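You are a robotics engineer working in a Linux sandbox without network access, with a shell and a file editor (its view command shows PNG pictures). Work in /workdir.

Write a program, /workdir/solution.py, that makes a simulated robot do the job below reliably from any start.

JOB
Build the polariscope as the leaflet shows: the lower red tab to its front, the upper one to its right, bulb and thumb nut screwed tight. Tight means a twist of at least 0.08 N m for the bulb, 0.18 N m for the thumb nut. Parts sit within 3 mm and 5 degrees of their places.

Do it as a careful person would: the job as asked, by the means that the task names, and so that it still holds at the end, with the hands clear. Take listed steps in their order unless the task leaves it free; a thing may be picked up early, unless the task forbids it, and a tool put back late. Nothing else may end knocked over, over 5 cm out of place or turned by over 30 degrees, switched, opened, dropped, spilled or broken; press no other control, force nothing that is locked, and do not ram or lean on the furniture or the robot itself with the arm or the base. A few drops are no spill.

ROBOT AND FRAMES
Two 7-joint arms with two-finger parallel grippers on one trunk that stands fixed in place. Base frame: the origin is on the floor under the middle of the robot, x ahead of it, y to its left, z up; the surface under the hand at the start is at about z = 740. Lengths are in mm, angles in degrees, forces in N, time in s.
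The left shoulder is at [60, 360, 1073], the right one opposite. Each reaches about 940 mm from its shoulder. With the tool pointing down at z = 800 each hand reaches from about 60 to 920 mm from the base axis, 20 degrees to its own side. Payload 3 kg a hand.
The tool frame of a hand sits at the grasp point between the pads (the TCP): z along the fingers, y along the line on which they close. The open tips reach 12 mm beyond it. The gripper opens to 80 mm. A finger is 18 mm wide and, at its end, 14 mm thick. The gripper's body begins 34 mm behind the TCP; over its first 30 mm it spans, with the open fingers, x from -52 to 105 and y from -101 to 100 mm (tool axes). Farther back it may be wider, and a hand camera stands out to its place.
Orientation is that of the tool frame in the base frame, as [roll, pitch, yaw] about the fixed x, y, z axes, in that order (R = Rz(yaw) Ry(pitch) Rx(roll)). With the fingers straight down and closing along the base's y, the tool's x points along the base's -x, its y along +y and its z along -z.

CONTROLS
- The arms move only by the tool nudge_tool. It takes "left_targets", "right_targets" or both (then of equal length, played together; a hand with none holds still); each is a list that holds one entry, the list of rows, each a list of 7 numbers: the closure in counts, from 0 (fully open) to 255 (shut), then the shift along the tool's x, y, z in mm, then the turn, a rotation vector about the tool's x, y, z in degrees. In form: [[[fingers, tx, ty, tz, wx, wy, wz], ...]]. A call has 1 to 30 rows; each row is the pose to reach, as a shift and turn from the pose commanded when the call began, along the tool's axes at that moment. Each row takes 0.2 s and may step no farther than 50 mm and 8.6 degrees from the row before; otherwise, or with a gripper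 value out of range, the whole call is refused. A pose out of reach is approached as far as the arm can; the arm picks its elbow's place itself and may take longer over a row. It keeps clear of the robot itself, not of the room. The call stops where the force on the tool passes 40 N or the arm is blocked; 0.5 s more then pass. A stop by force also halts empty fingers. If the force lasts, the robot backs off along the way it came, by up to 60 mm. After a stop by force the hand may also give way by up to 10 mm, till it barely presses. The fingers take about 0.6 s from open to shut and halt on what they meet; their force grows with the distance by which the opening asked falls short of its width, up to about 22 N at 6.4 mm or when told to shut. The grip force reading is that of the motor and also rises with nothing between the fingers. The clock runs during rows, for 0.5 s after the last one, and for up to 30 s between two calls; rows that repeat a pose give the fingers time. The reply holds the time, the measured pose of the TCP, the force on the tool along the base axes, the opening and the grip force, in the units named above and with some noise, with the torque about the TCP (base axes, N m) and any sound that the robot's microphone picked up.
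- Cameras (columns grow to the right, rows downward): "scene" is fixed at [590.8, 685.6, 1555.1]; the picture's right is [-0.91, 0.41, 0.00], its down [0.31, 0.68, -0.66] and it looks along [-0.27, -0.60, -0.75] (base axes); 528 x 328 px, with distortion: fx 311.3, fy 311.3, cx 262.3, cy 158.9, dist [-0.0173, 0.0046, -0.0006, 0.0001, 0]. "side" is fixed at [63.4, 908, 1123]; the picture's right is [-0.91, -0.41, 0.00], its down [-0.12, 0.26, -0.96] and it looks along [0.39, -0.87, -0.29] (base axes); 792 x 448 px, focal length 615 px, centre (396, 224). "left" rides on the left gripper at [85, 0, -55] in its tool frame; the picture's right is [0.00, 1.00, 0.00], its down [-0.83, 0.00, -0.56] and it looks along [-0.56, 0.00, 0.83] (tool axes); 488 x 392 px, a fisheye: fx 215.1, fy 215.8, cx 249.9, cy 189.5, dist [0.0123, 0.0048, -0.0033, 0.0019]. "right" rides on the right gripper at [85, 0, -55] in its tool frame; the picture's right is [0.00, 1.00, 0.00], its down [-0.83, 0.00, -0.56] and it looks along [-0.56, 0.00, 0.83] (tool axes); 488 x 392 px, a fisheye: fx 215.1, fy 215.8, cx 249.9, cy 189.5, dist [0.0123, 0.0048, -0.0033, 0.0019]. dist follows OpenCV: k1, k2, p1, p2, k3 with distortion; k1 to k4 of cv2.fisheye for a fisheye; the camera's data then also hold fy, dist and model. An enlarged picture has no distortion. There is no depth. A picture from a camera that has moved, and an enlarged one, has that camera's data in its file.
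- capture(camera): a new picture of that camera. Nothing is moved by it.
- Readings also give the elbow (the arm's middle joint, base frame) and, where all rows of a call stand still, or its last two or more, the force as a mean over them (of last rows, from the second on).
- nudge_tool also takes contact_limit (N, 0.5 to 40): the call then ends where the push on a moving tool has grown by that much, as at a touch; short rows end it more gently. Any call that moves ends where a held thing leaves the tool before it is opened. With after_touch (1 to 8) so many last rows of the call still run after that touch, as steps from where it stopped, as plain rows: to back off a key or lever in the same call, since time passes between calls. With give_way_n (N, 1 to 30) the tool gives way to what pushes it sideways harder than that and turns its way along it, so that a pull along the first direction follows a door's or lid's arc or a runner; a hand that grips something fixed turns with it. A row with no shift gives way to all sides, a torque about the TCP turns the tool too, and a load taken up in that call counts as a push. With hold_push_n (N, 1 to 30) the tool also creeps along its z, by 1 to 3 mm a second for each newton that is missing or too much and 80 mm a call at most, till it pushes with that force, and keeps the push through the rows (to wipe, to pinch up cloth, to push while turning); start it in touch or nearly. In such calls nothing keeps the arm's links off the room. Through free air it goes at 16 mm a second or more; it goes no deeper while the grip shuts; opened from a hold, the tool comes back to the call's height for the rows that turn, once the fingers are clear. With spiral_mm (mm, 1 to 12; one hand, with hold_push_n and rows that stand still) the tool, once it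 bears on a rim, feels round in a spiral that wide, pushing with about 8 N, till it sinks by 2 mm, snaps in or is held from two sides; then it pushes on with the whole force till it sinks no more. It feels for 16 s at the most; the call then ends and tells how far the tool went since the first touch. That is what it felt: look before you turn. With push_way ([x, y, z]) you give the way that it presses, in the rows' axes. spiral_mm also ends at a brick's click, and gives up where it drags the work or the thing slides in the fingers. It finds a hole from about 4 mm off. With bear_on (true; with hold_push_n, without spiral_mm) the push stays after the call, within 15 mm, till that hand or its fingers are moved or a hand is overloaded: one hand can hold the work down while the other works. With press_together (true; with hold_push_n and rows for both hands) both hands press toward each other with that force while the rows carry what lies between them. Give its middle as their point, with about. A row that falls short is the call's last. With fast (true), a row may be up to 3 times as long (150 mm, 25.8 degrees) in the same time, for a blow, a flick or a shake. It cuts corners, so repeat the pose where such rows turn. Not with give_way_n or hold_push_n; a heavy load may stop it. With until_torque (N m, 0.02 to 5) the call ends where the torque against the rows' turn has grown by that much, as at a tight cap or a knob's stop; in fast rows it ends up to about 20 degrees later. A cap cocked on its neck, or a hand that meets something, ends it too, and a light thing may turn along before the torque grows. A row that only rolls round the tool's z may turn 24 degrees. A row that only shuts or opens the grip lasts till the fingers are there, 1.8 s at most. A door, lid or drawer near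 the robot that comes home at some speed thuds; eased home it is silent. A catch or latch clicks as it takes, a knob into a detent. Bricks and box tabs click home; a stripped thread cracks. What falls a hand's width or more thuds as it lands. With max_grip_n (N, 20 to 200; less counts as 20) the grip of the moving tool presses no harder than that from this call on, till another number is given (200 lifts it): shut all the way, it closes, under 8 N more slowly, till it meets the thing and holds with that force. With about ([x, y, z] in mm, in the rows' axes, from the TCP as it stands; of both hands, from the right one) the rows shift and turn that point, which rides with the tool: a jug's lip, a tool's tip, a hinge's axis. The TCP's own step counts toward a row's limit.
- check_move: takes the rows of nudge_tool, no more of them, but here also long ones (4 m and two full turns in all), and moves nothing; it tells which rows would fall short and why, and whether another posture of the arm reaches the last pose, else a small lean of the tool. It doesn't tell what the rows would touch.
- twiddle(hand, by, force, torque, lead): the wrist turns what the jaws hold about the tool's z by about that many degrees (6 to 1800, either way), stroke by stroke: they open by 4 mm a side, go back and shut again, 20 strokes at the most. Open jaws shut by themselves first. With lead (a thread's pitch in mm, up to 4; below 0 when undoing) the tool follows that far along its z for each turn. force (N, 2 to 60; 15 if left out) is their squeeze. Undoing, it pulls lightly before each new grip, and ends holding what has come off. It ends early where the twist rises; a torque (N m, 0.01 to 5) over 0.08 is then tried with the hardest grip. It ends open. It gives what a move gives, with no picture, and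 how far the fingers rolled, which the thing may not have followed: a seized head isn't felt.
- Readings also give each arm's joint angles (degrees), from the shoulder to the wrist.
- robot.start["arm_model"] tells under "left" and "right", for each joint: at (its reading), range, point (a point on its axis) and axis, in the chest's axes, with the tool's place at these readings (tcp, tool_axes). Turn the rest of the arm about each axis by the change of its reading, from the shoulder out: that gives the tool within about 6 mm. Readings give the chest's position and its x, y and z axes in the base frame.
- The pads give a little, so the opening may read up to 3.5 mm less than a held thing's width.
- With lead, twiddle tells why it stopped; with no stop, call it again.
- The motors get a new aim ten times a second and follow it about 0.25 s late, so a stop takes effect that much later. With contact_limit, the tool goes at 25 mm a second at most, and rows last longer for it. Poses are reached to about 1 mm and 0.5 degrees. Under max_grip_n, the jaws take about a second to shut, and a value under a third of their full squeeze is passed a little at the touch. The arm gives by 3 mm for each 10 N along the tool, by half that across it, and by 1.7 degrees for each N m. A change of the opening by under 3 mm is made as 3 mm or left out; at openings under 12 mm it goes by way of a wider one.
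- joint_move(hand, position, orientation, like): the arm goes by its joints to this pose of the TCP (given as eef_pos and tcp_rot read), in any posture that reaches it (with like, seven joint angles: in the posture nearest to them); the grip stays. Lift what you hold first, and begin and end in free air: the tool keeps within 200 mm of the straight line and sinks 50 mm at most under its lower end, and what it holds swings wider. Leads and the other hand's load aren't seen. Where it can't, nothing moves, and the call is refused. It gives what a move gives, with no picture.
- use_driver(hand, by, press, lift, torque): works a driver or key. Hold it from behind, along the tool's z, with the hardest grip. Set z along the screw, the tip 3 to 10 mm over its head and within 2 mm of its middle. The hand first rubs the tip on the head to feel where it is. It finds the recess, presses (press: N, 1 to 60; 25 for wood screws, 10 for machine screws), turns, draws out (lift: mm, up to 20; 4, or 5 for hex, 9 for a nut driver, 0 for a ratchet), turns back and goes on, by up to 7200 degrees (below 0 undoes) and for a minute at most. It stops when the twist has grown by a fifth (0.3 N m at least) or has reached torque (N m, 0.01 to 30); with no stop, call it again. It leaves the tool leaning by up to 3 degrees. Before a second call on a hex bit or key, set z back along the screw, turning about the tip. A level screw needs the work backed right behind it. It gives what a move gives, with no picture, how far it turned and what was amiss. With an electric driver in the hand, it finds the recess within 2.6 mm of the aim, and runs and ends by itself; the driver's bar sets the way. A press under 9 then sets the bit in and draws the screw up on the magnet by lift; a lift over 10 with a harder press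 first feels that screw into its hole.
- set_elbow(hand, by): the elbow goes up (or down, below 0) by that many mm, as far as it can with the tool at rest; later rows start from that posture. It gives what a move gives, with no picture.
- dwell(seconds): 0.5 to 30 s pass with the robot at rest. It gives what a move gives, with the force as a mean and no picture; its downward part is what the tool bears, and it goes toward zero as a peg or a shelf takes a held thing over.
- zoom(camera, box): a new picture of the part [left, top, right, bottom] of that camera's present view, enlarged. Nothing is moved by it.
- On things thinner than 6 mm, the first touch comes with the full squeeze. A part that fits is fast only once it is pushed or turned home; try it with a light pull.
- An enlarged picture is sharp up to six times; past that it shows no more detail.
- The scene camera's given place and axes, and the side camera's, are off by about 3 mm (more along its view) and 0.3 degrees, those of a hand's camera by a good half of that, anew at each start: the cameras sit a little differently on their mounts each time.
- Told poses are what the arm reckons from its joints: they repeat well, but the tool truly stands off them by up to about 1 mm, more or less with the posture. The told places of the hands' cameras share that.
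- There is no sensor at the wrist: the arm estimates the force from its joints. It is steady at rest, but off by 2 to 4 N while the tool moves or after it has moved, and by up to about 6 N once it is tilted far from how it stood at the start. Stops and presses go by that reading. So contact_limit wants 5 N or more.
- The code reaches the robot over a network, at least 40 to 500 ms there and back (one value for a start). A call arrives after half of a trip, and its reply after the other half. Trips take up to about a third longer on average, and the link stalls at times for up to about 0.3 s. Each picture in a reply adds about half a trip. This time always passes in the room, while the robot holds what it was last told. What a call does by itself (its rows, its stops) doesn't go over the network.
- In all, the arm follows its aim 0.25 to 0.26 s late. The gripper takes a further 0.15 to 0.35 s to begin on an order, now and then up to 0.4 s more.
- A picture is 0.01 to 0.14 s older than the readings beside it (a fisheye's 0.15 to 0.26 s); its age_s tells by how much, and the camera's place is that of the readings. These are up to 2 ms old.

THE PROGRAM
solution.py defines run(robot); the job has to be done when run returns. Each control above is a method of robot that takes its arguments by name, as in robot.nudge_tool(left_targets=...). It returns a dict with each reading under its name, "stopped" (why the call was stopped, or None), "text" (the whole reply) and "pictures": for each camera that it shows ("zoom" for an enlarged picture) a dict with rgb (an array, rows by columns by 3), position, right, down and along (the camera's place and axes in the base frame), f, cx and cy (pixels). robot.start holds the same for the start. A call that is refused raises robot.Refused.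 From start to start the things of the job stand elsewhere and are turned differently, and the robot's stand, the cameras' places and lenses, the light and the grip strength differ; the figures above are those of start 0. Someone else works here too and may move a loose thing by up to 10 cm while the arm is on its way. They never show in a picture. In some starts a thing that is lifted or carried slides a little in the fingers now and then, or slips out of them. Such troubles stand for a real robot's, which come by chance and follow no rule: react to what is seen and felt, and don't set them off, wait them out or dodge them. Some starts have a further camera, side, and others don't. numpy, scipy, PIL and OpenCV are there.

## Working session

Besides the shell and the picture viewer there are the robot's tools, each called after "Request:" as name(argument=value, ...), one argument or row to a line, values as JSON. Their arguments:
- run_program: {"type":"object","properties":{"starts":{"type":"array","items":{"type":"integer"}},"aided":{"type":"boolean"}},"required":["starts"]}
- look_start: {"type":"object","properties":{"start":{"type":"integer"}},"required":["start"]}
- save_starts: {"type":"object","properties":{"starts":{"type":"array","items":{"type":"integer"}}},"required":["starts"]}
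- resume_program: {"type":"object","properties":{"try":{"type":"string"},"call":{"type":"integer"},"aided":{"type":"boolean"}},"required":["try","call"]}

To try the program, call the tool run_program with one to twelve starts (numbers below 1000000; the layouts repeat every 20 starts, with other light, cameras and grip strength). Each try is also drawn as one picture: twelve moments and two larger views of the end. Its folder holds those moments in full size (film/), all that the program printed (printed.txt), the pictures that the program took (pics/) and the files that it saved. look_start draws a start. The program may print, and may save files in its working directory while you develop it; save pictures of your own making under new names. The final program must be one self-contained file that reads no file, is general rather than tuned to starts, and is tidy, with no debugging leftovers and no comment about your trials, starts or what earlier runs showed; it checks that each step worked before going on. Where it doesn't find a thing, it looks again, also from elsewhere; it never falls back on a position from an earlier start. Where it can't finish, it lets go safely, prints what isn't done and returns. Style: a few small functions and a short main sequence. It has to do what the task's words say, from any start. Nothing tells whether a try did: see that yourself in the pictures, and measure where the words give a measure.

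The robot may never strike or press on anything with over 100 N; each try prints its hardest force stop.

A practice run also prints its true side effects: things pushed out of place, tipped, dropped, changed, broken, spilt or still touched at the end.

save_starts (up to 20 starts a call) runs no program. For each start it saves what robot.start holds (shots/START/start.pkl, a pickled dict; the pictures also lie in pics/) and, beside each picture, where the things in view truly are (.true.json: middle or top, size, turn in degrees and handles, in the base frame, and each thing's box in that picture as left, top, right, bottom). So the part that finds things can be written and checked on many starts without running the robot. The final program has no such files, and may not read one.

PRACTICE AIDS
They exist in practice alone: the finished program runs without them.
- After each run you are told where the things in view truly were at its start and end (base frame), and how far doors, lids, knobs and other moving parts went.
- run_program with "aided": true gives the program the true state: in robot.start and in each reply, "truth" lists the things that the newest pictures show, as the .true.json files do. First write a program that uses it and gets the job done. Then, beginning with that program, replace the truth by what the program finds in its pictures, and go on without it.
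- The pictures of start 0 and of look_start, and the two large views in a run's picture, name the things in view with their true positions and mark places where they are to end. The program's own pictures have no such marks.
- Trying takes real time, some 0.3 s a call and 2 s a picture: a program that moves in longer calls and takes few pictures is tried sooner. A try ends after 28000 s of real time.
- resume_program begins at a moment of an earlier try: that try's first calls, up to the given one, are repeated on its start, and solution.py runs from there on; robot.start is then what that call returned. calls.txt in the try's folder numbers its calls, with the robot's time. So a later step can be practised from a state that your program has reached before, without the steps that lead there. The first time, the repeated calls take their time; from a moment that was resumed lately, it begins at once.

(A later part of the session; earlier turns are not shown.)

```bash
cd /workdir; cat src/f_job.py
```

```text
# ---------------------------------------------------------------- the parts

TILTS = (0, -15, 15, 30)


class Grip:
    """A tool pose in a thing's own frame, the thing's width there and the opening to come with."""

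    def __init__(self, shape, pose):
        x, y, z = apply(np.linalg.inv(pose), shape.skin).T
        between_pads = (np.abs(x) < 9) & (np.abs(y) < 36) & (np.abs(z - 2.5) < 7.5)
        self.pose, self.width = pose, 2 * np.abs(y[between_pads]).max()
        self.gap, self.failures = min(round(self.width) + 15, 80), 0


def grips(shape, height, tilts=TILTS, headings=range(0, 360, 15), at=(0, 0), lie=np.eye(4)):
    """Grips on a shape that lies as `lie` says, with the finger tips clear of what it rests on."""
    lowest = {tilt: 2.2 + 12 * np.cos(np.radians(tilt)) + 9 * np.sin(np.radians(abs(tilt))) for tilt in tilts}
    return [Grip(shape, between(lie, tool((*at, max(height, lowest[tilt])), heading, tilt)))
            for tilt in tilts for heading in headings]


def lying_grips(shape, spots, tilts=TILTS, headings=(0, 180)):
    """Grips on a lying shape at these distances from its foot."""
    lie = LYING[shape].lie
    return [grip for z in spots for grip in grips(shape, lie[2, 3] + 4, tilts, headings, (lie[0, 3] + z, 0), lie)]


class Part(Thing):
    """`seat` is its place in the frame of `parent` and `yaw` its turn against the base. It dips into that
    place by `entry`. A threaded part then goes on by `thread` = (depth, lead, torque to tighten it with)."""

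    def __init__(self, name, shape, holds, parent, seat, entry=5.5, yaw=0, thread=None):
        super().__init__(name, shape)
        self.grips, self.parent, self.seat, self.entry, self.yaw, self.thread = holds, parent, seat, entry, yaw, thread
        self.home, self.strokes = parent.home + seat, []

    def place(self, base, turn=0):
        """Where it comes to rest when put in, turned about its axis by `turn`."""
        foot = apply(self.parent.pose, self.seat) + UP * (self.thread[0] if self.thread else 0)
        return upright(foot, bearing(base.pose[:3, 0]) + self.yaw + turn)

    def is_lying(self):
        return abs(self.pose[2, 2]) < 0.7 and self.shape in LYING

    def any_grips(self):
        """All grips on it, also those with which it can't be put in."""
        return BY_SIDE[self.shape] if self.is_lying() else self.grips + ARM_BY_RING * (self.shape is ARM)


def leaflet_steps(base):
    """The parts in the order in which the leaflet adds them."""
    by_wall = grips(STAGE, 15)
    beside_tab = [grip for grip in by_wall if abs(grip.pose[0, 1]) < 0.72]
    bulb = Part('bulb', BULB, grips(BULB, 40, (0, -10, 10, -20, 20)), base, (*LAMP_AXIS, 35), 4.6,
                thread=(8.4, 2.82, 0.17))
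    housing = Part('lamp housing', HOUSING, grips(HOUSING, 44), base, (*LAMP_AXIS, 34))
    diffuser = Part('diffuser', DIFFUSER, by_wall, housing, (0, 0, 56))
    lower = Part('lower filter', FILTER, beside_tab, diffuser, (0, 0, 12), yaw=180)
    stage = Part('stage', STAGE, by_wall, lower, (0, 0, 12))
    rod = Part('rod', ROD, grips(ROD, 44, (-20, 20, -30, 30)) + grips(ROD, 62), base, (*ROD_HOLDER, 34), 16)
    column = Part('column', COLUMN, grips(COLUMN, 157, headings=range(0, 360, 90)), base, (*COLUMN_SOCKET, 34), 36)
    arm = Part('filter arm', ARM, grips(ARM, 16, headings=(0, 180)) + grips(ARM, 26.2, [0], (90, 270)),
               column, (0, 0, 142), 32)
    nut = Part('thumb nut', NUT, grips(NUT, 15), arm, (0, 0, 26), 1.0, thread=(5.5, 1.0, 0.21))
    upper = Part('upper filter', FILTER, beside_tab, arm, (-70, 0, 12), yaw=-90)
    magnifier = Part('magnifier', MAGNIFIER, by_wall, upper, (0, 0, 12))
    return [bulb, housing, diffuser, lower, stage, rod, column, arm, nut, upper, magnifier]


BY_FOOT = {BULB: lying_grips(BULB, [8], (0, -15), [0]), ROD: lying_grips(ROD, [10], (0, -15), [0]),
           HOUSING: lying_grips(HOUSING, [10], (0, -15), [0]),
           COLUMN: lying_grips(COLUMN, (60, 80, 100), (0, -15), [0])}
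BY_HEAD = {shape: Grip(shape, tool((0, 0, z), 180))
           for shape, z in ((BULB, 40), (HOUSING, 44), (ROD, 62), (COLUMN, 157))}
BY_SIDE = {BULB: (lying_grips(BULB, [8]) + lying_grips(BULB, [26], headings=(90, 270))
                  + lying_grips(BULB, [35], headings=[end + turn for end in (0, 180) for turn in range(-30, 31, 15)])),
           HOUSING: lying_grips(HOUSING, [28]) + grips(HOUSING, 55, TILTS, (90, 270), (2.7, 0), LYING[HOUSING].lie),
           ROD: lying_grips(ROD, (10, 23, 36)),
           COLUMN: lying_grips(COLUMN, (40, 60, 80, 100, 120))}
ARM_BY_RING = grips(ARM, 13.5, TILTS, (0, 20, 40, 140, 160, 180, 200, 220, 320, 340), (-70, 0))
ACROSS_RACK = [grip for y in (-85, -30, -15, 0, 15, 30, 85) for grip in grips(RACK, 17, TILTS, (90, 270), (0, y))]


# ---------------------------------------------------------------- taking and putting

def choose(room, hands, holds, start, ends=()):
    """The best hand and grip to take a thing from `start` and to bring it to one of `ends`:
    the cost, the hand, the grip and the index of the end."""
    options = []
    for hand in hands:
        for grip in holds:
            taking = room.cost(hand.side, start @ grip.pose, grip.gap)
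            if taking < np.inf:
                costs = [room.cost(hand.side, end @ grip.pose, grip.gap) for end in ends] or [0]
                options.append((taking + min(costs) + 2 * grip.failures, hand, grip, int(np.argmin(costs))))
    return min(options, key=first, default=(np.inf, None, None, None))


def sight(bench, hand, thing, pose, spread, gap=None):
    """Looks at a thing from over a tool pose, and notes where it is."""
    points = apply(thing.pose, thing.shape.skin)
    bench.travel(hand, bench.vantage(hand, thing, points[::20], pose), gap)
    view, was = bench.view(hand, thing, points, 10), thing.pose
    fits = [(*fit([view], thing.shape, was, spread), 0)]
    if thing.is_astray():
        over = was @ thing.shape.flip
        fits += [(*fit([view], thing.shape, over, spread), 0.03 * (was[2, 2] - over[2, 2]))]
        fits += [(*fit_freely([view], thing.shape, guess), 0.12 - 0.03 * guess[2, 2]) for guess in (was, over)]
    found, support, _ = max(fits, key=lambda option: option[1] - option[2])
    if support < 0.5:
        thing.misses.append(was)
        raise Lost(f'the {thing.name} is not where it was')
    thing.pose = found
    if found[:3, 2] @ was[:3, 2] < 0:
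        raise Trouble('it lies the other way round')


def sight_loose(bench, hand, thing, pose, gap):
    yaw = 8 if thing.shape.period or thing.pose[2, 2] < 0.7 else 0
    sight(bench, bench.use(hand), thing, pose, (3, 3, 0.7, 0.2, 0.2, yaw), gap)


def sight_held(bench, hand):
    """Notes how the held part sits in the fingers: as it was gripped, slid down or turned. Tells whether it shows."""
    shape, held = hand.part.shape, hand.pose @ hand.hold
    view = bench.view(hand, hand.part, apply(held, shape.skin[::20]) - 5 * UP, 12)
    snug = (1, 0.3, 1, 0.3, 1, 2 if shape is FILTER else 0.3)
    guesses = [(0, snug, 0), (0, (3, 0.5, 4, 1, 6, 3), 0.05), (0, (1, 0.5, 1, 6, 6, 3), 0.05)]
    guesses += [(slid, np.add(snug, (0, 0, 2, 0, 0, 0)), 0.03) for slid in (-6, 6, 12, 18)]
    fits = [(*fit([view], shape, raised(held, -slid), spread, hand.pose), doubt) for slid, spread, doubt in guesses]
    found, support, _ = max(fits, key=lambda option: option[1] - option[2])
    if support > 0.45:
        hand.hold = between(hand.pose, found)
    return support > 0.45


def reach(hand, pose, grip):
    """Goes the last way to a grip on a thing at `pose`, ready to stop at a touch."""
    goal = pose @ grip.pose
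    if hand.feel(goal) and np.linalg.norm(hand.pose[:3, 3] - goal[:3, 3]) > 1.5:
        grip.failures += 1
        raise Lost('the fingers met something on their way')


def close_on(hand, thing, grip):
    opening = hand.set_gap(0)
    if not grip.width - 9 < opening < grip.width + 2:
        hand.set_gap(grip.gap)
        raise Lost(f'the fingers shut to {opening} mm on the {thing.name}')
    hand.part, hand.hold = thing, np.linalg.inv(grip.pose)


def take(bench, thing, holds, ends=()):
    """Looks at a thing and grips it. Gives the hand, and which of the poses `ends` suits that grip."""
    room = Room(bench.others(thing))
    cost, hand, grip, _ = choose(room, bench.hands, holds, thing.pose, ends)
    if cost < np.inf:
        sight_loose(bench, hand, thing, thing.pose @ grip.pose, grip.gap)
        cost, hand, grip, end = choose(room, [hand], holds, thing.pose, ends)
    if cost == np.inf:
        raise Trouble(f'no hand has room to take the {thing.name}')
    bench.travel(hand, raised(thing.pose @ grip.pose, 35), grip.gap)
    reach(hand, thing.pose, grip)
    close_on(hand, thing, grip)
    return hand, end


def lift(hand):
    hand.move(raised(hand.pose, 25), 6, settle=0)


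def let_go(hand):
    hand.part.pose, hand.part = hand.pose @ hand.hold, None
    hand.set_gap(hand.reading('opening') + 15)


def draw_level(hand, goal):
    """Brings a part that has swung down in the fingers back to level, with its free end bearing on the table."""
    overhang = 2 * (apply(goal @ hand.hold, hand.part.shape.skin.mean(0)) - goal[:3, 3]) * (1, 1, 0)
    hand.move(frame(overhang + 3 * UP) @ hand.pose)
    hand.bear_down(np.outer(np.linspace(-0.2, 1.2, 30).clip(0, 1), -overhang))
    hand.feel(raised(goal, -3), step=2)


def lower(bench, hand, place, entry):
    """Puts the held thing down at a place, feeling for its way in. Tells whether it got there."""
    goal, sag = place @ np.linalg.inv(hand.hold), 0 if entry else hand.sag()
    bench.travel(hand, raised(goal, entry + sag + 18), sag=sag)
    if not hand.feel(raised(goal, entry + 3), step=4):
        hand.feel(raised(goal, -3), step=2)
    elif not entry:
        draw_level(hand, goal)
    for more in ({}, {'spiral_mm': 3}, {}):
        if entry and hand.pose[2, 3] > goal[2, 3] + 1.5 and sight_held(bench, hand):
            goal = place @ np.linalg.inv(hand.hold)
        if entry and 1.5 < hand.pose[2, 3] - goal[2, 3] < entry + 3:
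            hand.bear_down(np.zeros((6, 3)), **more)
    return hand.pose[2, 3] < goal[2, 3] + 1.5


def put_down(bench, hand, place, entry=0):
    """Lets the held part go at a place, or over it where it touches too soon."""
    part, there = hand.part, lower(bench, hand, place, entry)
    let_go(hand)
    if not there:
        part.trail = [part.pose]
        raise Lost(f'the {part.name} has come down in an unknown way')


def easiest(room, hand, places, extra=lambda place: 0):
    """The one of these places at which the hand can best put down what it holds."""
    gap, grip = min(round(hand.reading('opening')) + 15, 80), np.linalg.inv(hand.hold)
    options = [(room.cost(hand.side, place @ grip, gap) + np.linalg.norm((place @ grip - hand.pose)[:2, 3]) / 250,
                place) for place in places]
    options = [option for option in sorted(options, key=first) if option[0] < np.inf]
    if not options:
        raise Trouble(f'there is no room to put the {hand.part.name} down')
    return min(options[::len(options) // 100 + 1], key=lambda option: option[0] + extra(option[1]))[1]


def put_away(bench, hand):
    """Stands the held part in its hole in the rack, or else puts it on the table, the way up that it is."""
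    shape, room, upward = hand.part.shape, Room(bench.others()), -hand.hold[2, 2]
    places, entry = bench.free_places(room, shape, upward), 0
    if shape in RACK_HOLES and upward > 0.7:
        in_hole = [bench.rack.pose @ upright((0, RACK_HOLES[shape][0], 6), turn) for turn in range(0, 360, 30)]
        with suppress(Trouble):
            places, entry = [easiest(room, hand, in_hole)], 15
    put_down(bench, hand, easiest(room, hand, places), entry)


# ---------------------------------------------------------------- parts that are hard to take

def rack_grips(bench, shift, gone=()):
    """The grips on the rack with which the hand stays clear while it draws the rack by `shift`."""
    room = Room(bench.others(bench.rack, *bench.in_rack(), *gone))
    poses = [frame(t * shift) @ bench.rack.pose for t in (0.5, 1)]
    return [grip for grip in ACROSS_RACK
            if all(room.clearance(apply(pose @ grip.pose, hand_cloud(grip.gap))) for pose in poses)]


def slide_rack(bench, shift):
    """Draws the rack over the table with what stands in it."""
    if shift.any():
        load = bench.in_rack()
        hand, _ = take(bench, bench.rack, rack_grips(bench, shift))
        bench.drawn = bench.drawn + shift
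        hand.move(frame(shift) @ hand.pose, 6)
        let_go(hand)
        for thing in load:
            thing.pose = frame(shift) @ thing.pose


def shifted(things, *shifts):
    return [Thing(thing.name, thing.shape, frame(shift) @ thing.pose) for thing in things for shift in shifts]


def clearing(bench, part):
    """What best makes room to take a part: its cost, a shift of the rack, and loose parts to be set aside first."""
    def rated(shift, gone):
        room = Room(bench.others(part, *load, *gone) + shifted(load, shift))
        total = choose(room, bench.hands, part.any_grips(), part.pose)[0]
        total += np.linalg.norm(shift) / 100 + 2.5 * len(gone)
        if shift.any() and total < np.inf:
            room = Room(bench.others(bench.rack, *gone))
            total += choose(room, bench.hands, rack_grips(bench, shift, gone), bench.rack.pose)[0]
        return total, shift, gone

    def in_the_way(shift):
        track = Room(shifted([bench.rack], 0 * shift, shift / 2, shift))
        return [thing for thing in loose if track.clearance(apply(raised(thing.pose, 1), thing.shape.skin)) < 4]

    load, still = [bench.rack] + bench.in_rack(), np.zeros(3)
    plans = [rated(still, [])]
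    if plans[0][0] < 5:
        return plans[0]
    loose = [thing for thing in bench.others(part, *load) if not thing.fixed and isinstance(thing, Part)]
    plans += [rated(still, [thing]) for thing in loose if np.linalg.norm((thing.pose - part.pose)[:2, 3]) < 150]
    if np.linalg.norm((bench.rack.pose - part.pose)[:2, 3]) < 220:
        firm, body = Room(bench.others(*load, *loose)), apply(raised(bench.rack.pose, 1), RACK.skin[::3])
        for way in circle(1, 0, count=16):
            free = list(takewhile(lambda shift: firm.clearance(body + shift) >= 4, np.outer(range(20, 141, 10), way)))
            plans += [rated(shift, in_the_way(shift)) for shift in free[::-4]]
    return min(plans, key=first)


def sweep(room, hands, start, end, headings):
    """The best way for shut fingers from one point to another: its cost, the hand and the two tool poses."""
    options = [(hand, tool(start, heading, tilt), tool(end, heading, tilt))
               for hand in hands for heading in headings for tilt in (*TILTS, 45)]
    return min([(room.cost(hand.side, a, 0) + room.cost(hand.side, b, 0), hand, a, b) for hand, a, b in options],
               key=first)


def best_drag(bench, part, hands):
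    """The sweep of fingers on a part's top that brings it to where it is best taken.
< truncated lines 300-325 >
...room to take it')
    hand.set_gap(0)
    bench.travel(hand, raised(start, 25))
    if hand.feel(raised(start, -8), step=2):
        hand.bear_down(np.outer(np.linspace(-0.6, 1.1, 30).clip(0, 1), (end - start)[:3, 3]))
    hand.move(raised(hand.pose, 25), 8)
    part.trail = [part.pose]
    raise Lost('it had to be dragged clear')


def set_aside(bench, part, keep_free, holds=(), ends=()):
    """Moves a part to a free place, where it is easy to take by one of `holds` and to bring to one of `ends`."""
    room = Room(bench.others(part) + keep_free)
    places = bench.free_places(room, part.shape, part.pose[2, 2])
    hand, _ = take(bench, part, part.any_grips())
    place = easiest(room, hand, places, lambda place: choose(room, bench.hands, holds, place, ends)[0] if holds else 0)
    lift(hand)
    put_down(bench, hand, place)


def make_room(bench, part, holds, ends=()):
    """Where a part is hard to take by one of `holds`, gets it out and lays it down anew."""
    cost = choose(Room(bench.others(part)), bench.hands, holds, part.pose, ends)[0]
    if part in bench.in_rack() or cost < (8 if ends else 4):
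        return
    cost, shift, gone = clearing(bench, part)
    if cost == np.inf:
        drag_out(bench, part)
    track = shifted([bench.rack] + bench.in_rack(), -bench.drawn, shift / 2, shift)
    for thing in gone:
        set_aside(bench, thing, track + shifted([part], *circle(60, 0, count=6)))
    slide_rack(bench, shift)
    set_aside(bench, part, track, holds, ends)
    slide_rack(bench, -bench.drawn)


def take_over(giver, taker, grip):
    """Looks how the thing sits in the giver's fingers, and grips it there."""
    thing, held = giver.part, giver.pose @ giver.hold
    view = taker.look(apply(held, thing.shape.skin[::20]), 16, giver.bodies(giver.pose)[:1] + taker.bodies(taker.pose))
    fits = [(*fit([view], thing.shape, held, spread, giver.pose), doubt)
            for spread, doubt in (((1.5, 1, 1.5, 1, 3, 1), 0), ((3, 1, 3, 1, 14, 1), 0.05))]
    found, support, _ = max(fits, key=lambda option: option[1] - option[2])
    if support < 0.45:
        raise Trouble('it has swung round in the fingers')
    giver.hold = between(giver.pose, found)
    taker.move(found @ grip.pose @ frame((0, 0, -28)))
    reach(taker, found, grip)
    close_on(taker, thing, grip)
    giver.part = None


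def pass_over(bench, giver, grip):
    """Passes the held thing to the other hand, in the air over the bench. Gives that hand."""
    taker = next(hand for hand in bench.hands if hand is not giver)
    if (giver.hold @ grip.pose)[2, 2] < -0.7:
        meeting = tool((450, 0, 1080), 90 * SIGN[taker.side], 90)
    else:
        meeting = frame((500, 0, 1020), (0, 30, 0)) @ tool((0, 0, 0), -90 * SIGN[taker.side], -45)
    offer = meeting @ np.linalg.inv(giver.hold @ grip.pose)
    bench.travel(giver, plumb(offer))
    bench.travel(giver, offer)
    bench.travel(taker, meeting @ frame((0, 0, -110)), grip.gap)
    taker.move(meeting @ frame((15, 0, -45)))
    try:
        take_over(giver, taker, grip)
    except Trouble:
        taker.move(meeting @ frame((0, 0, -110)), 15)
        raise
    giver.set_gap(giver.reading('opening') + 15)
    giver.move(giver.pose @ frame((30, 0, -90)), 15)
    return bench.use(taker)


def stand_up(bench, part):
    """Takes a lying part by its foot and passes it to the other hand, which holds it by its head."""
    make_room(bench, part, BY_FOOT[part.shape])
    hand, _ = take(bench, part, BY_FOOT[part.shape])
    lift(hand)
    return pass_over(bench, hand, BY_HEAD[part.shape])


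def turn_over(bench, part):
    """Takes a part that is upside down. The other hand takes it over, crosswise, and puts it down upright."""
    shape, square = part.shape, [grip for grip in part.grips if tilt_of(grip.pose) < 1]
    holds = [grip for grip in grips(shape, shape.flip[2, 3] - 3, lie=shape.flip)
             if grip.width < 60 and any(abs(grip.pose[:3, 1] @ other.pose[:3, 1]) < 0.1 for other in square)]
    hand, _ = take(bench, part, holds)
    lift(hand)
    across = -SIGN[hand.side] * np.linalg.inv(hand.hold)[:3, 0]
    put_away(bench, pass_over(bench, hand, max(square, key=lambda grip: grip.pose[:3, 1] @ across)))


def topple(bench, part):
    """Pushes a part that stands on its edge over onto its foot, with shut fingers. It then has to be found anew."""
    points, room = apply(part.pose, part.shape.skin), Room(bench.others(part))
    top, way = points[points[:, 2] > points[:, 2].max() - 1].mean(0), -unit(part.pose[:3, 2] * (1, 1, 0))
    headings = bearing(way) + np.arange(0, 360, 90)
    cost, hand, start, end = sweep(room, bench.hands, top - 34 * way, top + 14 * way, headings)
    part.misses.append(part.pose)
    if cost < np.inf:
        bench.use(hand).set_gap(0)
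        bench.travel(hand, raised(start, 25))
        if not hand.feel(start):
            hand.feel(end)
    raise Lost('it stood on its edge')


# ---------------------------------------------------------------- the leaflet's steps

def sight_seat(bench, hand, part, turn):
    """Takes the held part to where the camera sees its seat, and notes where that is. Tells whether it shows."""
    parent = part.parent
    parent.level()
    mouth = apply(raised(part.place(bench.base), part.entry), circle(max(hand.reading('opening') / 2, 16), 0))
    bench.travel(hand, bench.vantage(hand, parent, mouth, part.place(bench.base, turn) @ np.linalg.inv(hand.hold)))
    spread = (1.5, 1.5, 0.4, 0.2, 0.2, 0 if not parent.shape.period else 0.3 if parent is bench.base else 1.5)
    found, support = fit([bench.view(hand, parent, mouth, 14)], parent.shape, parent.pose, spread, frame(mouth.mean(0)))
    if support > 0.45:
        parent.pose = found
    return support > 0.45


def centre(bench, hand):
    """Shifts and turns the held ring on its seat to the middle of its place, and lets go."""
    part, held = hand.part, hand.pose @ hand.hold
    aside = np.clip((apply(bench.base.pose, part.home) - held[:3, 3]) * (1, 1, 0), -2.5, 2.5)
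    turn = turn_of(between(held, part.place(bench.base)))[2] if part.shape.period else 0
    hand.move(frame(aside + 0.3 * UP) @ held @ upright(yaw=turn) @ np.linalg.inv(hand.hold))
    let_go(hand)


def put_in(bench, hand, turn):
    """Brings the held part into its place. Where it has to be lifted for another try, the ring under it
    may cling to it, and then goes back with it."""
    part, parent = hand.part, hand.part.parent
    for again in range(4):
        if not sight_seat(bench, hand, part, turn) and not again:
            if parent.shape in RINGS:
                parent.fixed, parent.misses = False, [parent.pose]
            raise Lost(f'the {parent.name} is not where it was')
        if not sight_held(bench, hand):
            raise Trouble('it does not show in the fingers')
        if lower(bench, hand, part.place(bench.base, turn), part.entry):
            part.strokes, part.misses, part.trail = [], [], []
            return centre(bench, hand) if part.shape in RINGS else let_go(hand)
        hand.move(raised(hand.pose, part.entry + 10), 5)
    raise Trouble('it does not go in')


def free_roll(room, hand, pose, gap):
    """How far the tool can roll clockwise from a pose, well clear of everything."""
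    blocked = (roll for roll in range(0, 166, 15) if room.cost(hand.side, pose @ upright(yaw=roll), gap) > 4)
    return next(blocked, 180) - 15


def screw(bench, part):
    """Runs a part down its thread and tightens it, stroke by stroke within the room that the hand has.
    The torque reading wanders, so one stop proves little: the part counts as tight when two fresh
    strokes in a row stop early at the thread's end, or six before it."""
    depth, lead, torque = part.thread
    room, start, strokes, end = Room(bench.others(part)), part.place(bench.base), part.strokes, depth / lead * 360
    roll, hand, grip = max([(free_roll(room, hand, start @ grip.pose, grip.gap), hand, grip)
                            for hand in bench.hands for grip in part.grips if tilt_of(grip.pose) < 1],
                           key=lambda option: option[0] + 70 * (option[1] is bench.working))
    if roll < 45:
        raise Trouble('no hand has room to turn it')

    def now():
        return raised(start, -min(lead * sum(strokes) / 360, depth))

    bench.travel(bench.use(hand), raised(start @ grip.pose, 25), grip.gap)
    reach(hand, now(), grip)
    while sum(strokes) + roll < end - 60:
        strokes.append(roll)
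        if hand.spin(roll, lead):
            raise Trouble('it does not turn')
    while sum(strokes) < end + 1000:
        hand.move(now() @ grip.pose, settle=0)
        close_on(hand, part, grip)
        strokes.append(hand.tighten(roll, lead, torque))
        let_go(hand)
        if max(strokes[-2 if sum(strokes) > end + 5 else -6:]) < 30:
            return
    raise Trouble('it does not get tight')


def misfit(bench, part):
    """Looks at a part in its place. Gives how far it is off its seat and off its place over the base,
    how much too high it is, and how far it leans and is turned."""
    hand, period, radius = bench.working, part.shape.period, part.shape.solids[0].half[0]
    over = tool(apply(part.pose, (0, 0, part.grips[0].pose[2, 3])), heading_of(hand.pose))
    sight(bench, hand, part, over, (1.5, 1.5, 1.5, 2, 2, 3 * bool(period)))
    error = between(raised(part.place(bench.base), -part.thread[0] if part.thread else 0), part.pose)
    aside = between(bench.base.pose, part.pose)[:2, 3] - part.home[:2]
    lean = angle(error[:3, 2], UP)
    yaw = abs((bearing(error[:3, 0]) + period / 2) % period - period / 2) if period else 0
    return np.linalg.norm(error[:2, 3]), np.linalg.norm(aside), error[2, 3] + radius * np.radians(lean), lean, yaw


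def press_home(bench, part):
    """Presses with shut fingers on the high side of a ring that sits askew."""
    hand, spot = bench.working, apply(part.pose, part.shape.flip[:3, 3]) - 24 * unit(part.pose[:3, 2] * (1, 1, 0))
    hand.set_gap(0)
    bench.travel(hand, tool(spot + 24 * UP, heading_of(hand.pose)))
    hand.feel(raised(hand.pose, -20), 8, 1.5)


def set_right(bench, part):
    centre(bench, take(bench, part, part.grips)[0])


def check(bench, part):
    """Makes sure that a part sits in its place. A ring that nearly does is pressed home or set right."""
    for mendable in (part.shape in RINGS, part.shape in RINGS, False):
        off, aside, high, lean, yaw = misfit(bench, part)
        if mendable and off < 4 and high > 1.8:
            press_home(bench, part)
        elif mendable and off < 4 and (aside > 2.2 or yaw > 2.5):
            set_right(bench, part)
        else:
            break
    if min(off, aside) > 2.8 or high > 2.4 or lean > 4.5 or yaw > 4:
        raise Trouble(f'it sits {off:.1f} mm off and {high:.1f} mm high, '
                      f'leaning by {lean:.1f} and turned by {yaw:.1f} degrees')
    part.fixed = part.parent.fixed = True
    part.level()


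def check_tab(bench, part):
    """Looks along a filter's tab whether it has kept its turn under the ring on it, and turns it back if not."""
    ways = [part.place(bench.base) @ tool((0, 0, 14), heading) for heading in (0, 180)]
    for _ in range(3):
        over = min(ways, key=lambda way: abs(Posture(bench.working.side, way).roll))
        sight(bench, bench.working, part, over, (1.5, 1.5, 0.5, 0.2, 0.2, 5))
        part.level()
        if abs(turn_of(between(part.pose, part.place(bench.base)))[2]) < 3:
            return
        set_right(bench, part)
    raise Trouble(f'the tab of the {part.name} does not stay in its place')


def fetch(bench, part):
    """Picks a part up. Gives the hand that holds it and the turn about its axis with which to put it in."""
    places = [part.place(bench.base, turn) for turn in range(0, 360, part.shape.period or 15)]
    if abs(part.pose[2, 2]) < 0.5 and part.shape in ON_EDGE:
        topple(bench, part)
    if part.pose[2, 2] < 0 and not part.is_lying():
        turn_over(bench, part)
    if part.is_lying():
        hand = stand_up(bench, part)
        place = easiest(Room(bench.others()), hand, places)
    else:
        make_room(bench, part, part.grips, places)
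        hand, best = take(bench, part, part.grips, places)
        place = places[best]
        lift(hand)
    return hand, turn_of(between(places[0], place))[2]


def install(bench, part):
    if part.parent.shape in RINGS and not part.parent.fixed:
        install(bench, part.parent)
    if part.pose is None:
        raise Lost('it is not in sight')
    if not part.fixed:
        if not part.thread or np.linalg.norm((part.pose - part.place(bench.base))[:3, 3]) > 15:
            put_in(bench, *fetch(bench, part))
        if part.thread:
            screw(bench, part)
        check(bench, part)
    if part.parent.shape is FILTER:
        check_tab(bench, part.parent)
    slide_rack(bench, -bench.drawn)


def free_hands(bench):
    for hand in bench.hands:
        if hand.part is bench.rack or hand.part and hand.part.fixed:
            let_go(hand)
        elif hand.part:
            put_away(bench, bench.use(hand))


def persist(bench, step, *parts):
    """Tries a step several times, looking anew for what is lost, but not past a second knock.
    Tells whether it is done."""
    troubles = []
    while len(troubles) < 9 and sum(isinstance(trouble, Knock) for trouble in troubles) < 2:
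        try:
            free_hands(bench)
            if troubles and isinstance(troubles[-1], Lost):
                bench.survey()
            step(bench, *parts)
            return True
        except (Trouble, bench.robot.Refused) as trouble:
            print(f'{parts[0].name if parts else step.__name__}: {trouble}')
            troubles.append(trouble)
    return False


def prepare(bench):
    """Sets the cameras right and finds the things on the bench."""
    for hand in bench.hands:
        bench.park(hand)
        if not hand.calibrate():
            hand.move(frame((80, 0, 0)) @ hand.pose)
            hand.calibrate()
    for _ in range(3):
        if any(thing.pose is None for thing in bench.things):
            bench.survey()
    for thing in (bench.base, bench.leaflet, bench.rack):
        if thing.pose is None:
            raise Lost(f'the {thing.name} is not in sight')
    bench.leaflet.fixed = True
    hand = bench.use(bench.hands[int(bench.base.pose[1, 3] < 0)])
    sight(bench, hand, bench.base, tool(apply(bench.base.pose, (20, 0, 60)), 0), (2, 2, 1, 0.1, 0.1, 2))


def finish(bench):
    slide_rack(bench, -bench.drawn)
    for hand in bench.hands:
        bench.park(hand)


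def run(robot):
    bench = Bench(robot)
    parts = leaflet_steps(bench.base)
    bench.things += parts
    done = list(takewhile(lambda part: persist(bench, install, part), parts)) if persist(bench, prepare) else []
    persist(bench, finish)
    if len(done) < len(parts):
        print('Not done:', ', '.join(part.name for part in parts if part not in done or not part.fixed))
```

```bash
cd /workdir; cat src/e_bench.py
```

```text
# ---------------------------------------------------------------- the bench

class Room:
    """The heights of things over the bench, widened by several margins."""
    CELL, CORNER, CELLS = 2.0, np.array([0.0, -900.0]), (600, 900)
    MARGINS, LINK = (2, 4, 8, 14, 22), 60

    def __init__(self, things):
        heights = np.full(self.CELLS, TABLE - 2, np.float32)
        for thing in things:
            points = apply(thing.pose, thing.shape.skin)
            np.maximum.at(heights, self.cells(points), points[:, 2])
        self.heights = {margin: cv2.dilate(heights, cv2.getStructuringElement(cv2.MORPH_ELLIPSE, (margin + 1,) * 2))
                        for margin in (*self.MARGINS, self.LINK)}
        self.costs = {}

    def cells(self, points):
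        cells = np.rint((points[:, :2] - self.CORNER) / self.CELL)
        return tuple(np.clip(cells, 0, np.array(self.CELLS) - 1).astype(int).T)

    def headroom(self, points, margin):
        return (points[:, 2] - self.heights[margin][self.cells(points)]).min()

    def clearance(self, points):
        """The widest margin that these points keep to their sides; 0 where they would touch."""
        cells = self.cells(points)
        return max([0] + [m for m in self.MARGINS if (points[:, 2] >= self.heights[m][cells]).all()])

    def bare(self, spots):
        """Those of the spots on which nothing stands."""
        return spots[self.heights[2][self.cells(spots)] < TABLE + 5]

    def resting(self, shape, rows):
        """The poses in which a shape would rest on the low things under it, from rows of x, y, z and yaw."""
        body = apply(shape.lie, shape.skin)
        sole = body[body[:, 2] < 5]
        points = placed(stances(rows), sole[::len(sole) // 40 + 1])
        under = np.clip(self.heights[2][self.cells(points.reshape(-1, 3))], TABLE, TABLE + 34).reshape(len(rows), -1)
        leans = np.vstack([np.zeros(3)] + [circle(degrees, 0) for degrees in (7, 14, 21, 29, 38)])
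        slopes = np.tan(np.radians(np.linalg.norm(leans, axis=1)))[:, None] * unit(np.cross(UP, leans))
        arms = points - rows[:, None, :3]
        heights = np.array([(under - arms @ slope).max(1) for slope in slopes])
        leaning = displaced(np.eye(4), np.c_[rows[:, :2], heights.min(0), leans[heights.argmin(0)]])
        return leaning @ stances(rows * (0, 0, 0, 1)) @ shape.lie

    def link_room(self, posture):
        return self.headroom(posture.links - 55 * UP, self.LINK)

    def cost(self, side, pose, gap):
        """How awkward it is to bring the open hand straight down to a pose; infinite where it can't be done."""
        key = (side, gap, *np.rint(pose[:3] * (20, 20, 20, 1) + 0.2).flat)
        if key not in self.costs:
            self.costs[key] = np.inf
            clearance = self.clearance(apply(pose, hand_cloud(gap)))
            if clearance and SIGN[side] * pose[1, 3] > -230:
                postures = [Posture(side, raised(pose, by)) for by in (0, 70, max(960 - pose[2, 3], 90))]
                slack = min(posture.slack() for posture in postures)
                if slack > 0 and self.link_room(postures[0]) > 0:
                    self.costs[key] = (16 / clearance + 3 * (1 - slack) ** 2 + tilt_of(pose) / 25
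                                       + abs(postures[0].roll) / 300 + min(SIGN[side] * pose[1, 3], 0) ** 2 / 20000
                                       + 12 * abs(pose[2, 1]))
        return self.costs[key]


@lru_cache
def hand_cloud(gap):
    return np.vstack([fingers(gap).skin, PALM.skin])


class Thing:
    def __init__(self, name, shape, pose=None):
        self.name, self.shape, self.pose = name, shape, pose
        self.home = np.zeros(3)   # where its foot belongs, in the frame of the polariscope's base
        self.fixed = False        # True once its place is certain not to change
        self.misses = []          # poses at which it was sought in vain
        self.trail = []           # poses along the way on which it slipped out of the fingers

    def is_astray(self):
        """Whether it is a part that may have come to lie any way."""
        return self.shape not in (BASE, LEAFLET, RACK) and bool(self.misses or self.trail)

    def level(self):
        self.pose = upright((*self.pose[:2, 3], TABLE + self.home[2]), bearing(self.pose[:3, 0]))


class Bench:
    """The two hands, and all that is known of the things on the bench."""

    def __init__(self, robot):
        self.robot = robot
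        self.hands = [Hand(robot, side) for side in ('left', 'right')]
        self.base, self.leaflet, self.rack = Thing('base', BASE), Thing('leaflet', LEAFLET), Thing('rack', RACK)
        self.things = [self.base, self.leaflet, self.rack]
        self.surveys, self.working, self.top = 0, None, None
        self.drawn = np.zeros(3)   # how far the rack has been drawn aside

    def others(self, *things):
        held = [hand.part for hand in self.hands]
        return [t for t in self.things if t.pose is not None and t not in things and t not in held]

    def in_rack(self):
        return [t for t in self.others(self.rack)
                if t.pose[2, 2] > 0.9 and RACK.contains(between(self.rack.pose, t.pose)[None, :3, 3] - 3 * UP)[0]]

    def neighbours(self, thing, point):
        """The shapes and poses of what may stand between a camera and a point of a thing."""
        return [(t.shape, t.pose) for t in self.others(thing, self.leaflet)
                if np.linalg.norm(t.pose[:2, 3] - point[:2]) < 150]

    def free_places(self, room, shape, upward):
        """Places well inside the table top with room for a shape whose axis points up by so much."""
        lie = LYING[shape].lie if shape in LYING and abs(upward) < 0.7 else shape.flip if upward < 0 else shape.lie
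        spots = [spot for spot in lattice(range(300, 621, 40), range(-420, 421, 60), [TABLE])
                 if (self.top.find_simplex((spot + circle(90, 0))[:, :2]) >= 0).all()]
        places = stances(np.array([(*spot, yaw) for spot in spots for yaw in range(0, 360, 45)])) @ lie
        return [place for place in places if room.clearance(apply(raised(place, 1), shape.skin[::9])) > 14]

    def unwind(self, hand):
        """Sets an arm's joints right, but only once its hand is well over everything near."""
        near = [t for t in self.others() if np.linalg.norm((t.pose - hand.pose)[:2, 3]) < 300]
        top = max([880] + [apply(thing.pose, thing.shape.skin)[:, 2].max() for thing in near])
        hand.rise(top + 140)
        if hand.lowest() > top + 60:
            hand.unwind()

    def travel(self, hand, goal, gap=None, least=0.0, sag=0.0):
        """Up, across and down to a pose, clear of everything and no lower than `least`.
        A load is raised only where it has to be, with `sag` to spare under it."""
        if hand.winding() > 100:
            self.unwind(hand)
        room = Room(self.others())
        cloud = np.vstack([hand.cloud(), fingers(gap or hand.reading('opening')).skin])[::3]
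        across = hand.swing(goal)
        spare = [min(room.headroom(apply(p, cloud), 14), room.link_room(Posture(hand.side, p))) for p in across]
        needed = [pose[2, 3] - room_left + (25 + sag if hand.part else 15) for pose, room_left in zip(across, spare)]
        foresight, least = 3 if hand.part else len(across), max(least, min(hand.pose[2, 3], goal[2, 3]))
        across = [raised(p, max(max(*needed[:i + foresight], least) - p[2, 3], 0)) for i, p in enumerate(across)]
        if gap and across[0][2, 3] > hand.pose[2, 3] + 1:
            hand.move(across[0], 35, settle=0)
        hand.gap = gap or hand.gap
        corners = [hand.pose, *across, goal]
        path = [pose for start, end in zip(corners, corners[1:]) for pose in straight(start, end, 40)]
        for leg in np.array_split(path, len(path) // 13 + 1):
            hand.follow(list(leg), settle=3)
            hand.raise_elbow()

    def vantage(self, hand, thing, points, pose):
        """A clear place over a tool pose from which the camera sees most of these points of a thing."""
        room, cloud, near = Room(self.others()), hand.cloud()[::3], self.neighbours(thing, points[0])
        ahead = unit(np.cross(pose[:3, 1], UP))
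        options = []
        for forward, sideways in lattice([30, 0, 60], [0, -45, 45]):
            option = frame(forward * ahead + sideways * pose[:3, 1]) @ pose
            option = raised(option, max(25 if hand.part else 55, 26 - room.headroom(apply(option, cloud), 14)))
            seen = unblocked((option @ hand.mount)[:3, 3], points, near + hand.bodies(option)).mean()
            detour = option[2, 3] - pose[2, 3] + abs(sideways) + abs(forward - 30)
            options.append((seen - detour / 400 - 2 * (Posture(hand.side, option).slack() < 0), option))
        return max(options, key=first)[1]

    def view(self, hand, thing, points, margin=8.0):
        """An enlarged picture of these points of a thing, from where the hand is."""
        own = hand.bodies(hand.pose)[:1 if thing is hand.part else 2]
        return hand.look(points, margin, own + self.neighbours(thing, points[0]))

    def outward(self, hand, y):
        """So far to a hand's own side, but well short of the table's edge, where a wall may stand."""
        edge = 520 if self.top is None else (SIGN[hand.side] * self.top.points[:, 1]).max()
        return SIGN[hand.side] * min(y, max(edge - 130, 380))

    def park(self, hand):
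        goal = tool((400, self.outward(hand, 450), 1040), 0, 20)
        if np.linalg.norm(hand.pose[:3, 3] - goal[:3, 3]) > 20:
            self.travel(hand, goal)
        if hand.winding() > 50 or hand.elbow_aside() > 90:
            self.unwind(hand)

    def use(self, hand):
        """Takes the other hand out of this one's way."""
        self.working = hand
        for other in self.hands:
            if other is not hand:
                self.park(other)
        return hand

    def overview(self):
        """Pictures of the whole bench from above, each time from other places."""
        x, ys = [(580, (130, 380)), (540, (40, 280)), (600, (200, 440))][self.surveys % 3]
        self.surveys += 1
        views = []
        for hand in self.hands:
            self.use(hand)
            cx, cy = hand.lens['cx'], hand.lens['cy']
            for y in ys:
                self.travel(hand, tool((x, self.outward(hand, y), 1060), 0, 20), 80, least=1040)
                views.append(hand.zoom([cx - 150, max(cy - 172, 0), cx + 150, max(cy - 172, 0) + 300]))
                views[-1].colours = colour_maps(views[-1].rgb)
        return views

    def survey(self):
        """Finds anew all things that are not fixed. One that does not show keeps its last known place."""
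        views = self.overview()
        self.top, spots = table_top(views)
        found = [thing for thing in self.things if thing.fixed]
        for thing in sorted(self.things, key=lambda thing: PLAINEST_FIRST.index(thing.shape)):
            if not thing.fixed:
                options = self.guesses(views, thing, spots, found)
                if thing.is_astray():
                    options += self.odd_guesses(views, thing, spots)
                rating, pose = max([(rating - self.doubt(thing, pose), pose) for pose, rating in options],
                                   key=first, default=(0, None))
                if rating > 1.12:
                    thing.pose = pose
                    found.append(thing)

    def doubt(self, thing, pose):
        """What speaks against a place: that the thing was sought there in vain, or its distance from the robot."""
        misses = sum(np.linalg.norm((pose - miss)[:3, 3]) < 25 and angle(pose[:3, 2], miss[:3, 2]) < 15
                     for miss in thing.misses)
        return 0.3 * misses + max(np.linalg.norm(pose[:2, 3]) - 750, 0) / 600 * (thing is not self.leaflet)

    def guesses(self, views, thing, spots, found):
        """Poses that a thing may have, on the table top away from what is found or in the rack's empty holes."""
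        shape, room = thing.shape, Room(found)
        free = room.bare(spots)
        options = [] if shape in RACK_HOLES else sightings(views, shape, free)
        if shape in LYING:
            unlikely = 0.2 * (shape is not BULB)
            options += [(pose, rating - unlikely) for pose, rating in sightings(views, LYING[shape], free)]
        if self.rack in found:
            holes = [self.rack.pose @ frame((0, y, 6)) for y in RACK_HOLES.get(shape, ())]
            options += [standing(views, shape, hole, 1.5) for hole in holes
                        if room.headroom(apply(hole, [30 * UP]), 8) > 0]
        return options

    def odd_guesses(self, views, part, spots):
        """Poses that a part may have after a fall: on other things, on its edge, or standing where it came down."""
        room = Room(self.others(part, self.leaflet))
        near = spots[room.heights[Room.LINK if part.shape is COLUMN else 22][room.cells(spots)] > TABLE]
        ways = [part.shape] * (part.shape not in RACK_HOLES) + [LYING.get(part.shape)]
        options = [option for way in ways if way for option in sightings(views, way, near, room)]
        options += [option for way in ON_EDGE.get(part.shape, ()) for option in sightings(views, way, room.bare(spots))]
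        if part.shape in (ROD, COLUMN):
            options += [standing(views, part.shape, upright((*pose[:2, 3], TABLE), bearing(pose[:3, 0])), 25)
                        for pose in part.trail]
        return [(pose, rating - 0.15) for pose, rating in options]


def standing(views, shape, pose, spread):
    """The best match for a shape that stands near a pose, and its rating."""
    near = sorted(views, key=lambda view: abs(view.camera[1, 3] - pose[1, 3]))[:3]
    pose, support = fit(near, shape, pose, (spread, spread, 0, 0, 0, 0.5 * spread * bool(shape.period)))
    (colour, points), = shape.marks.items()
    return pose, support + max(view.pick(view.colours[colour], apply(pose, points)).mean() for view in near)
```

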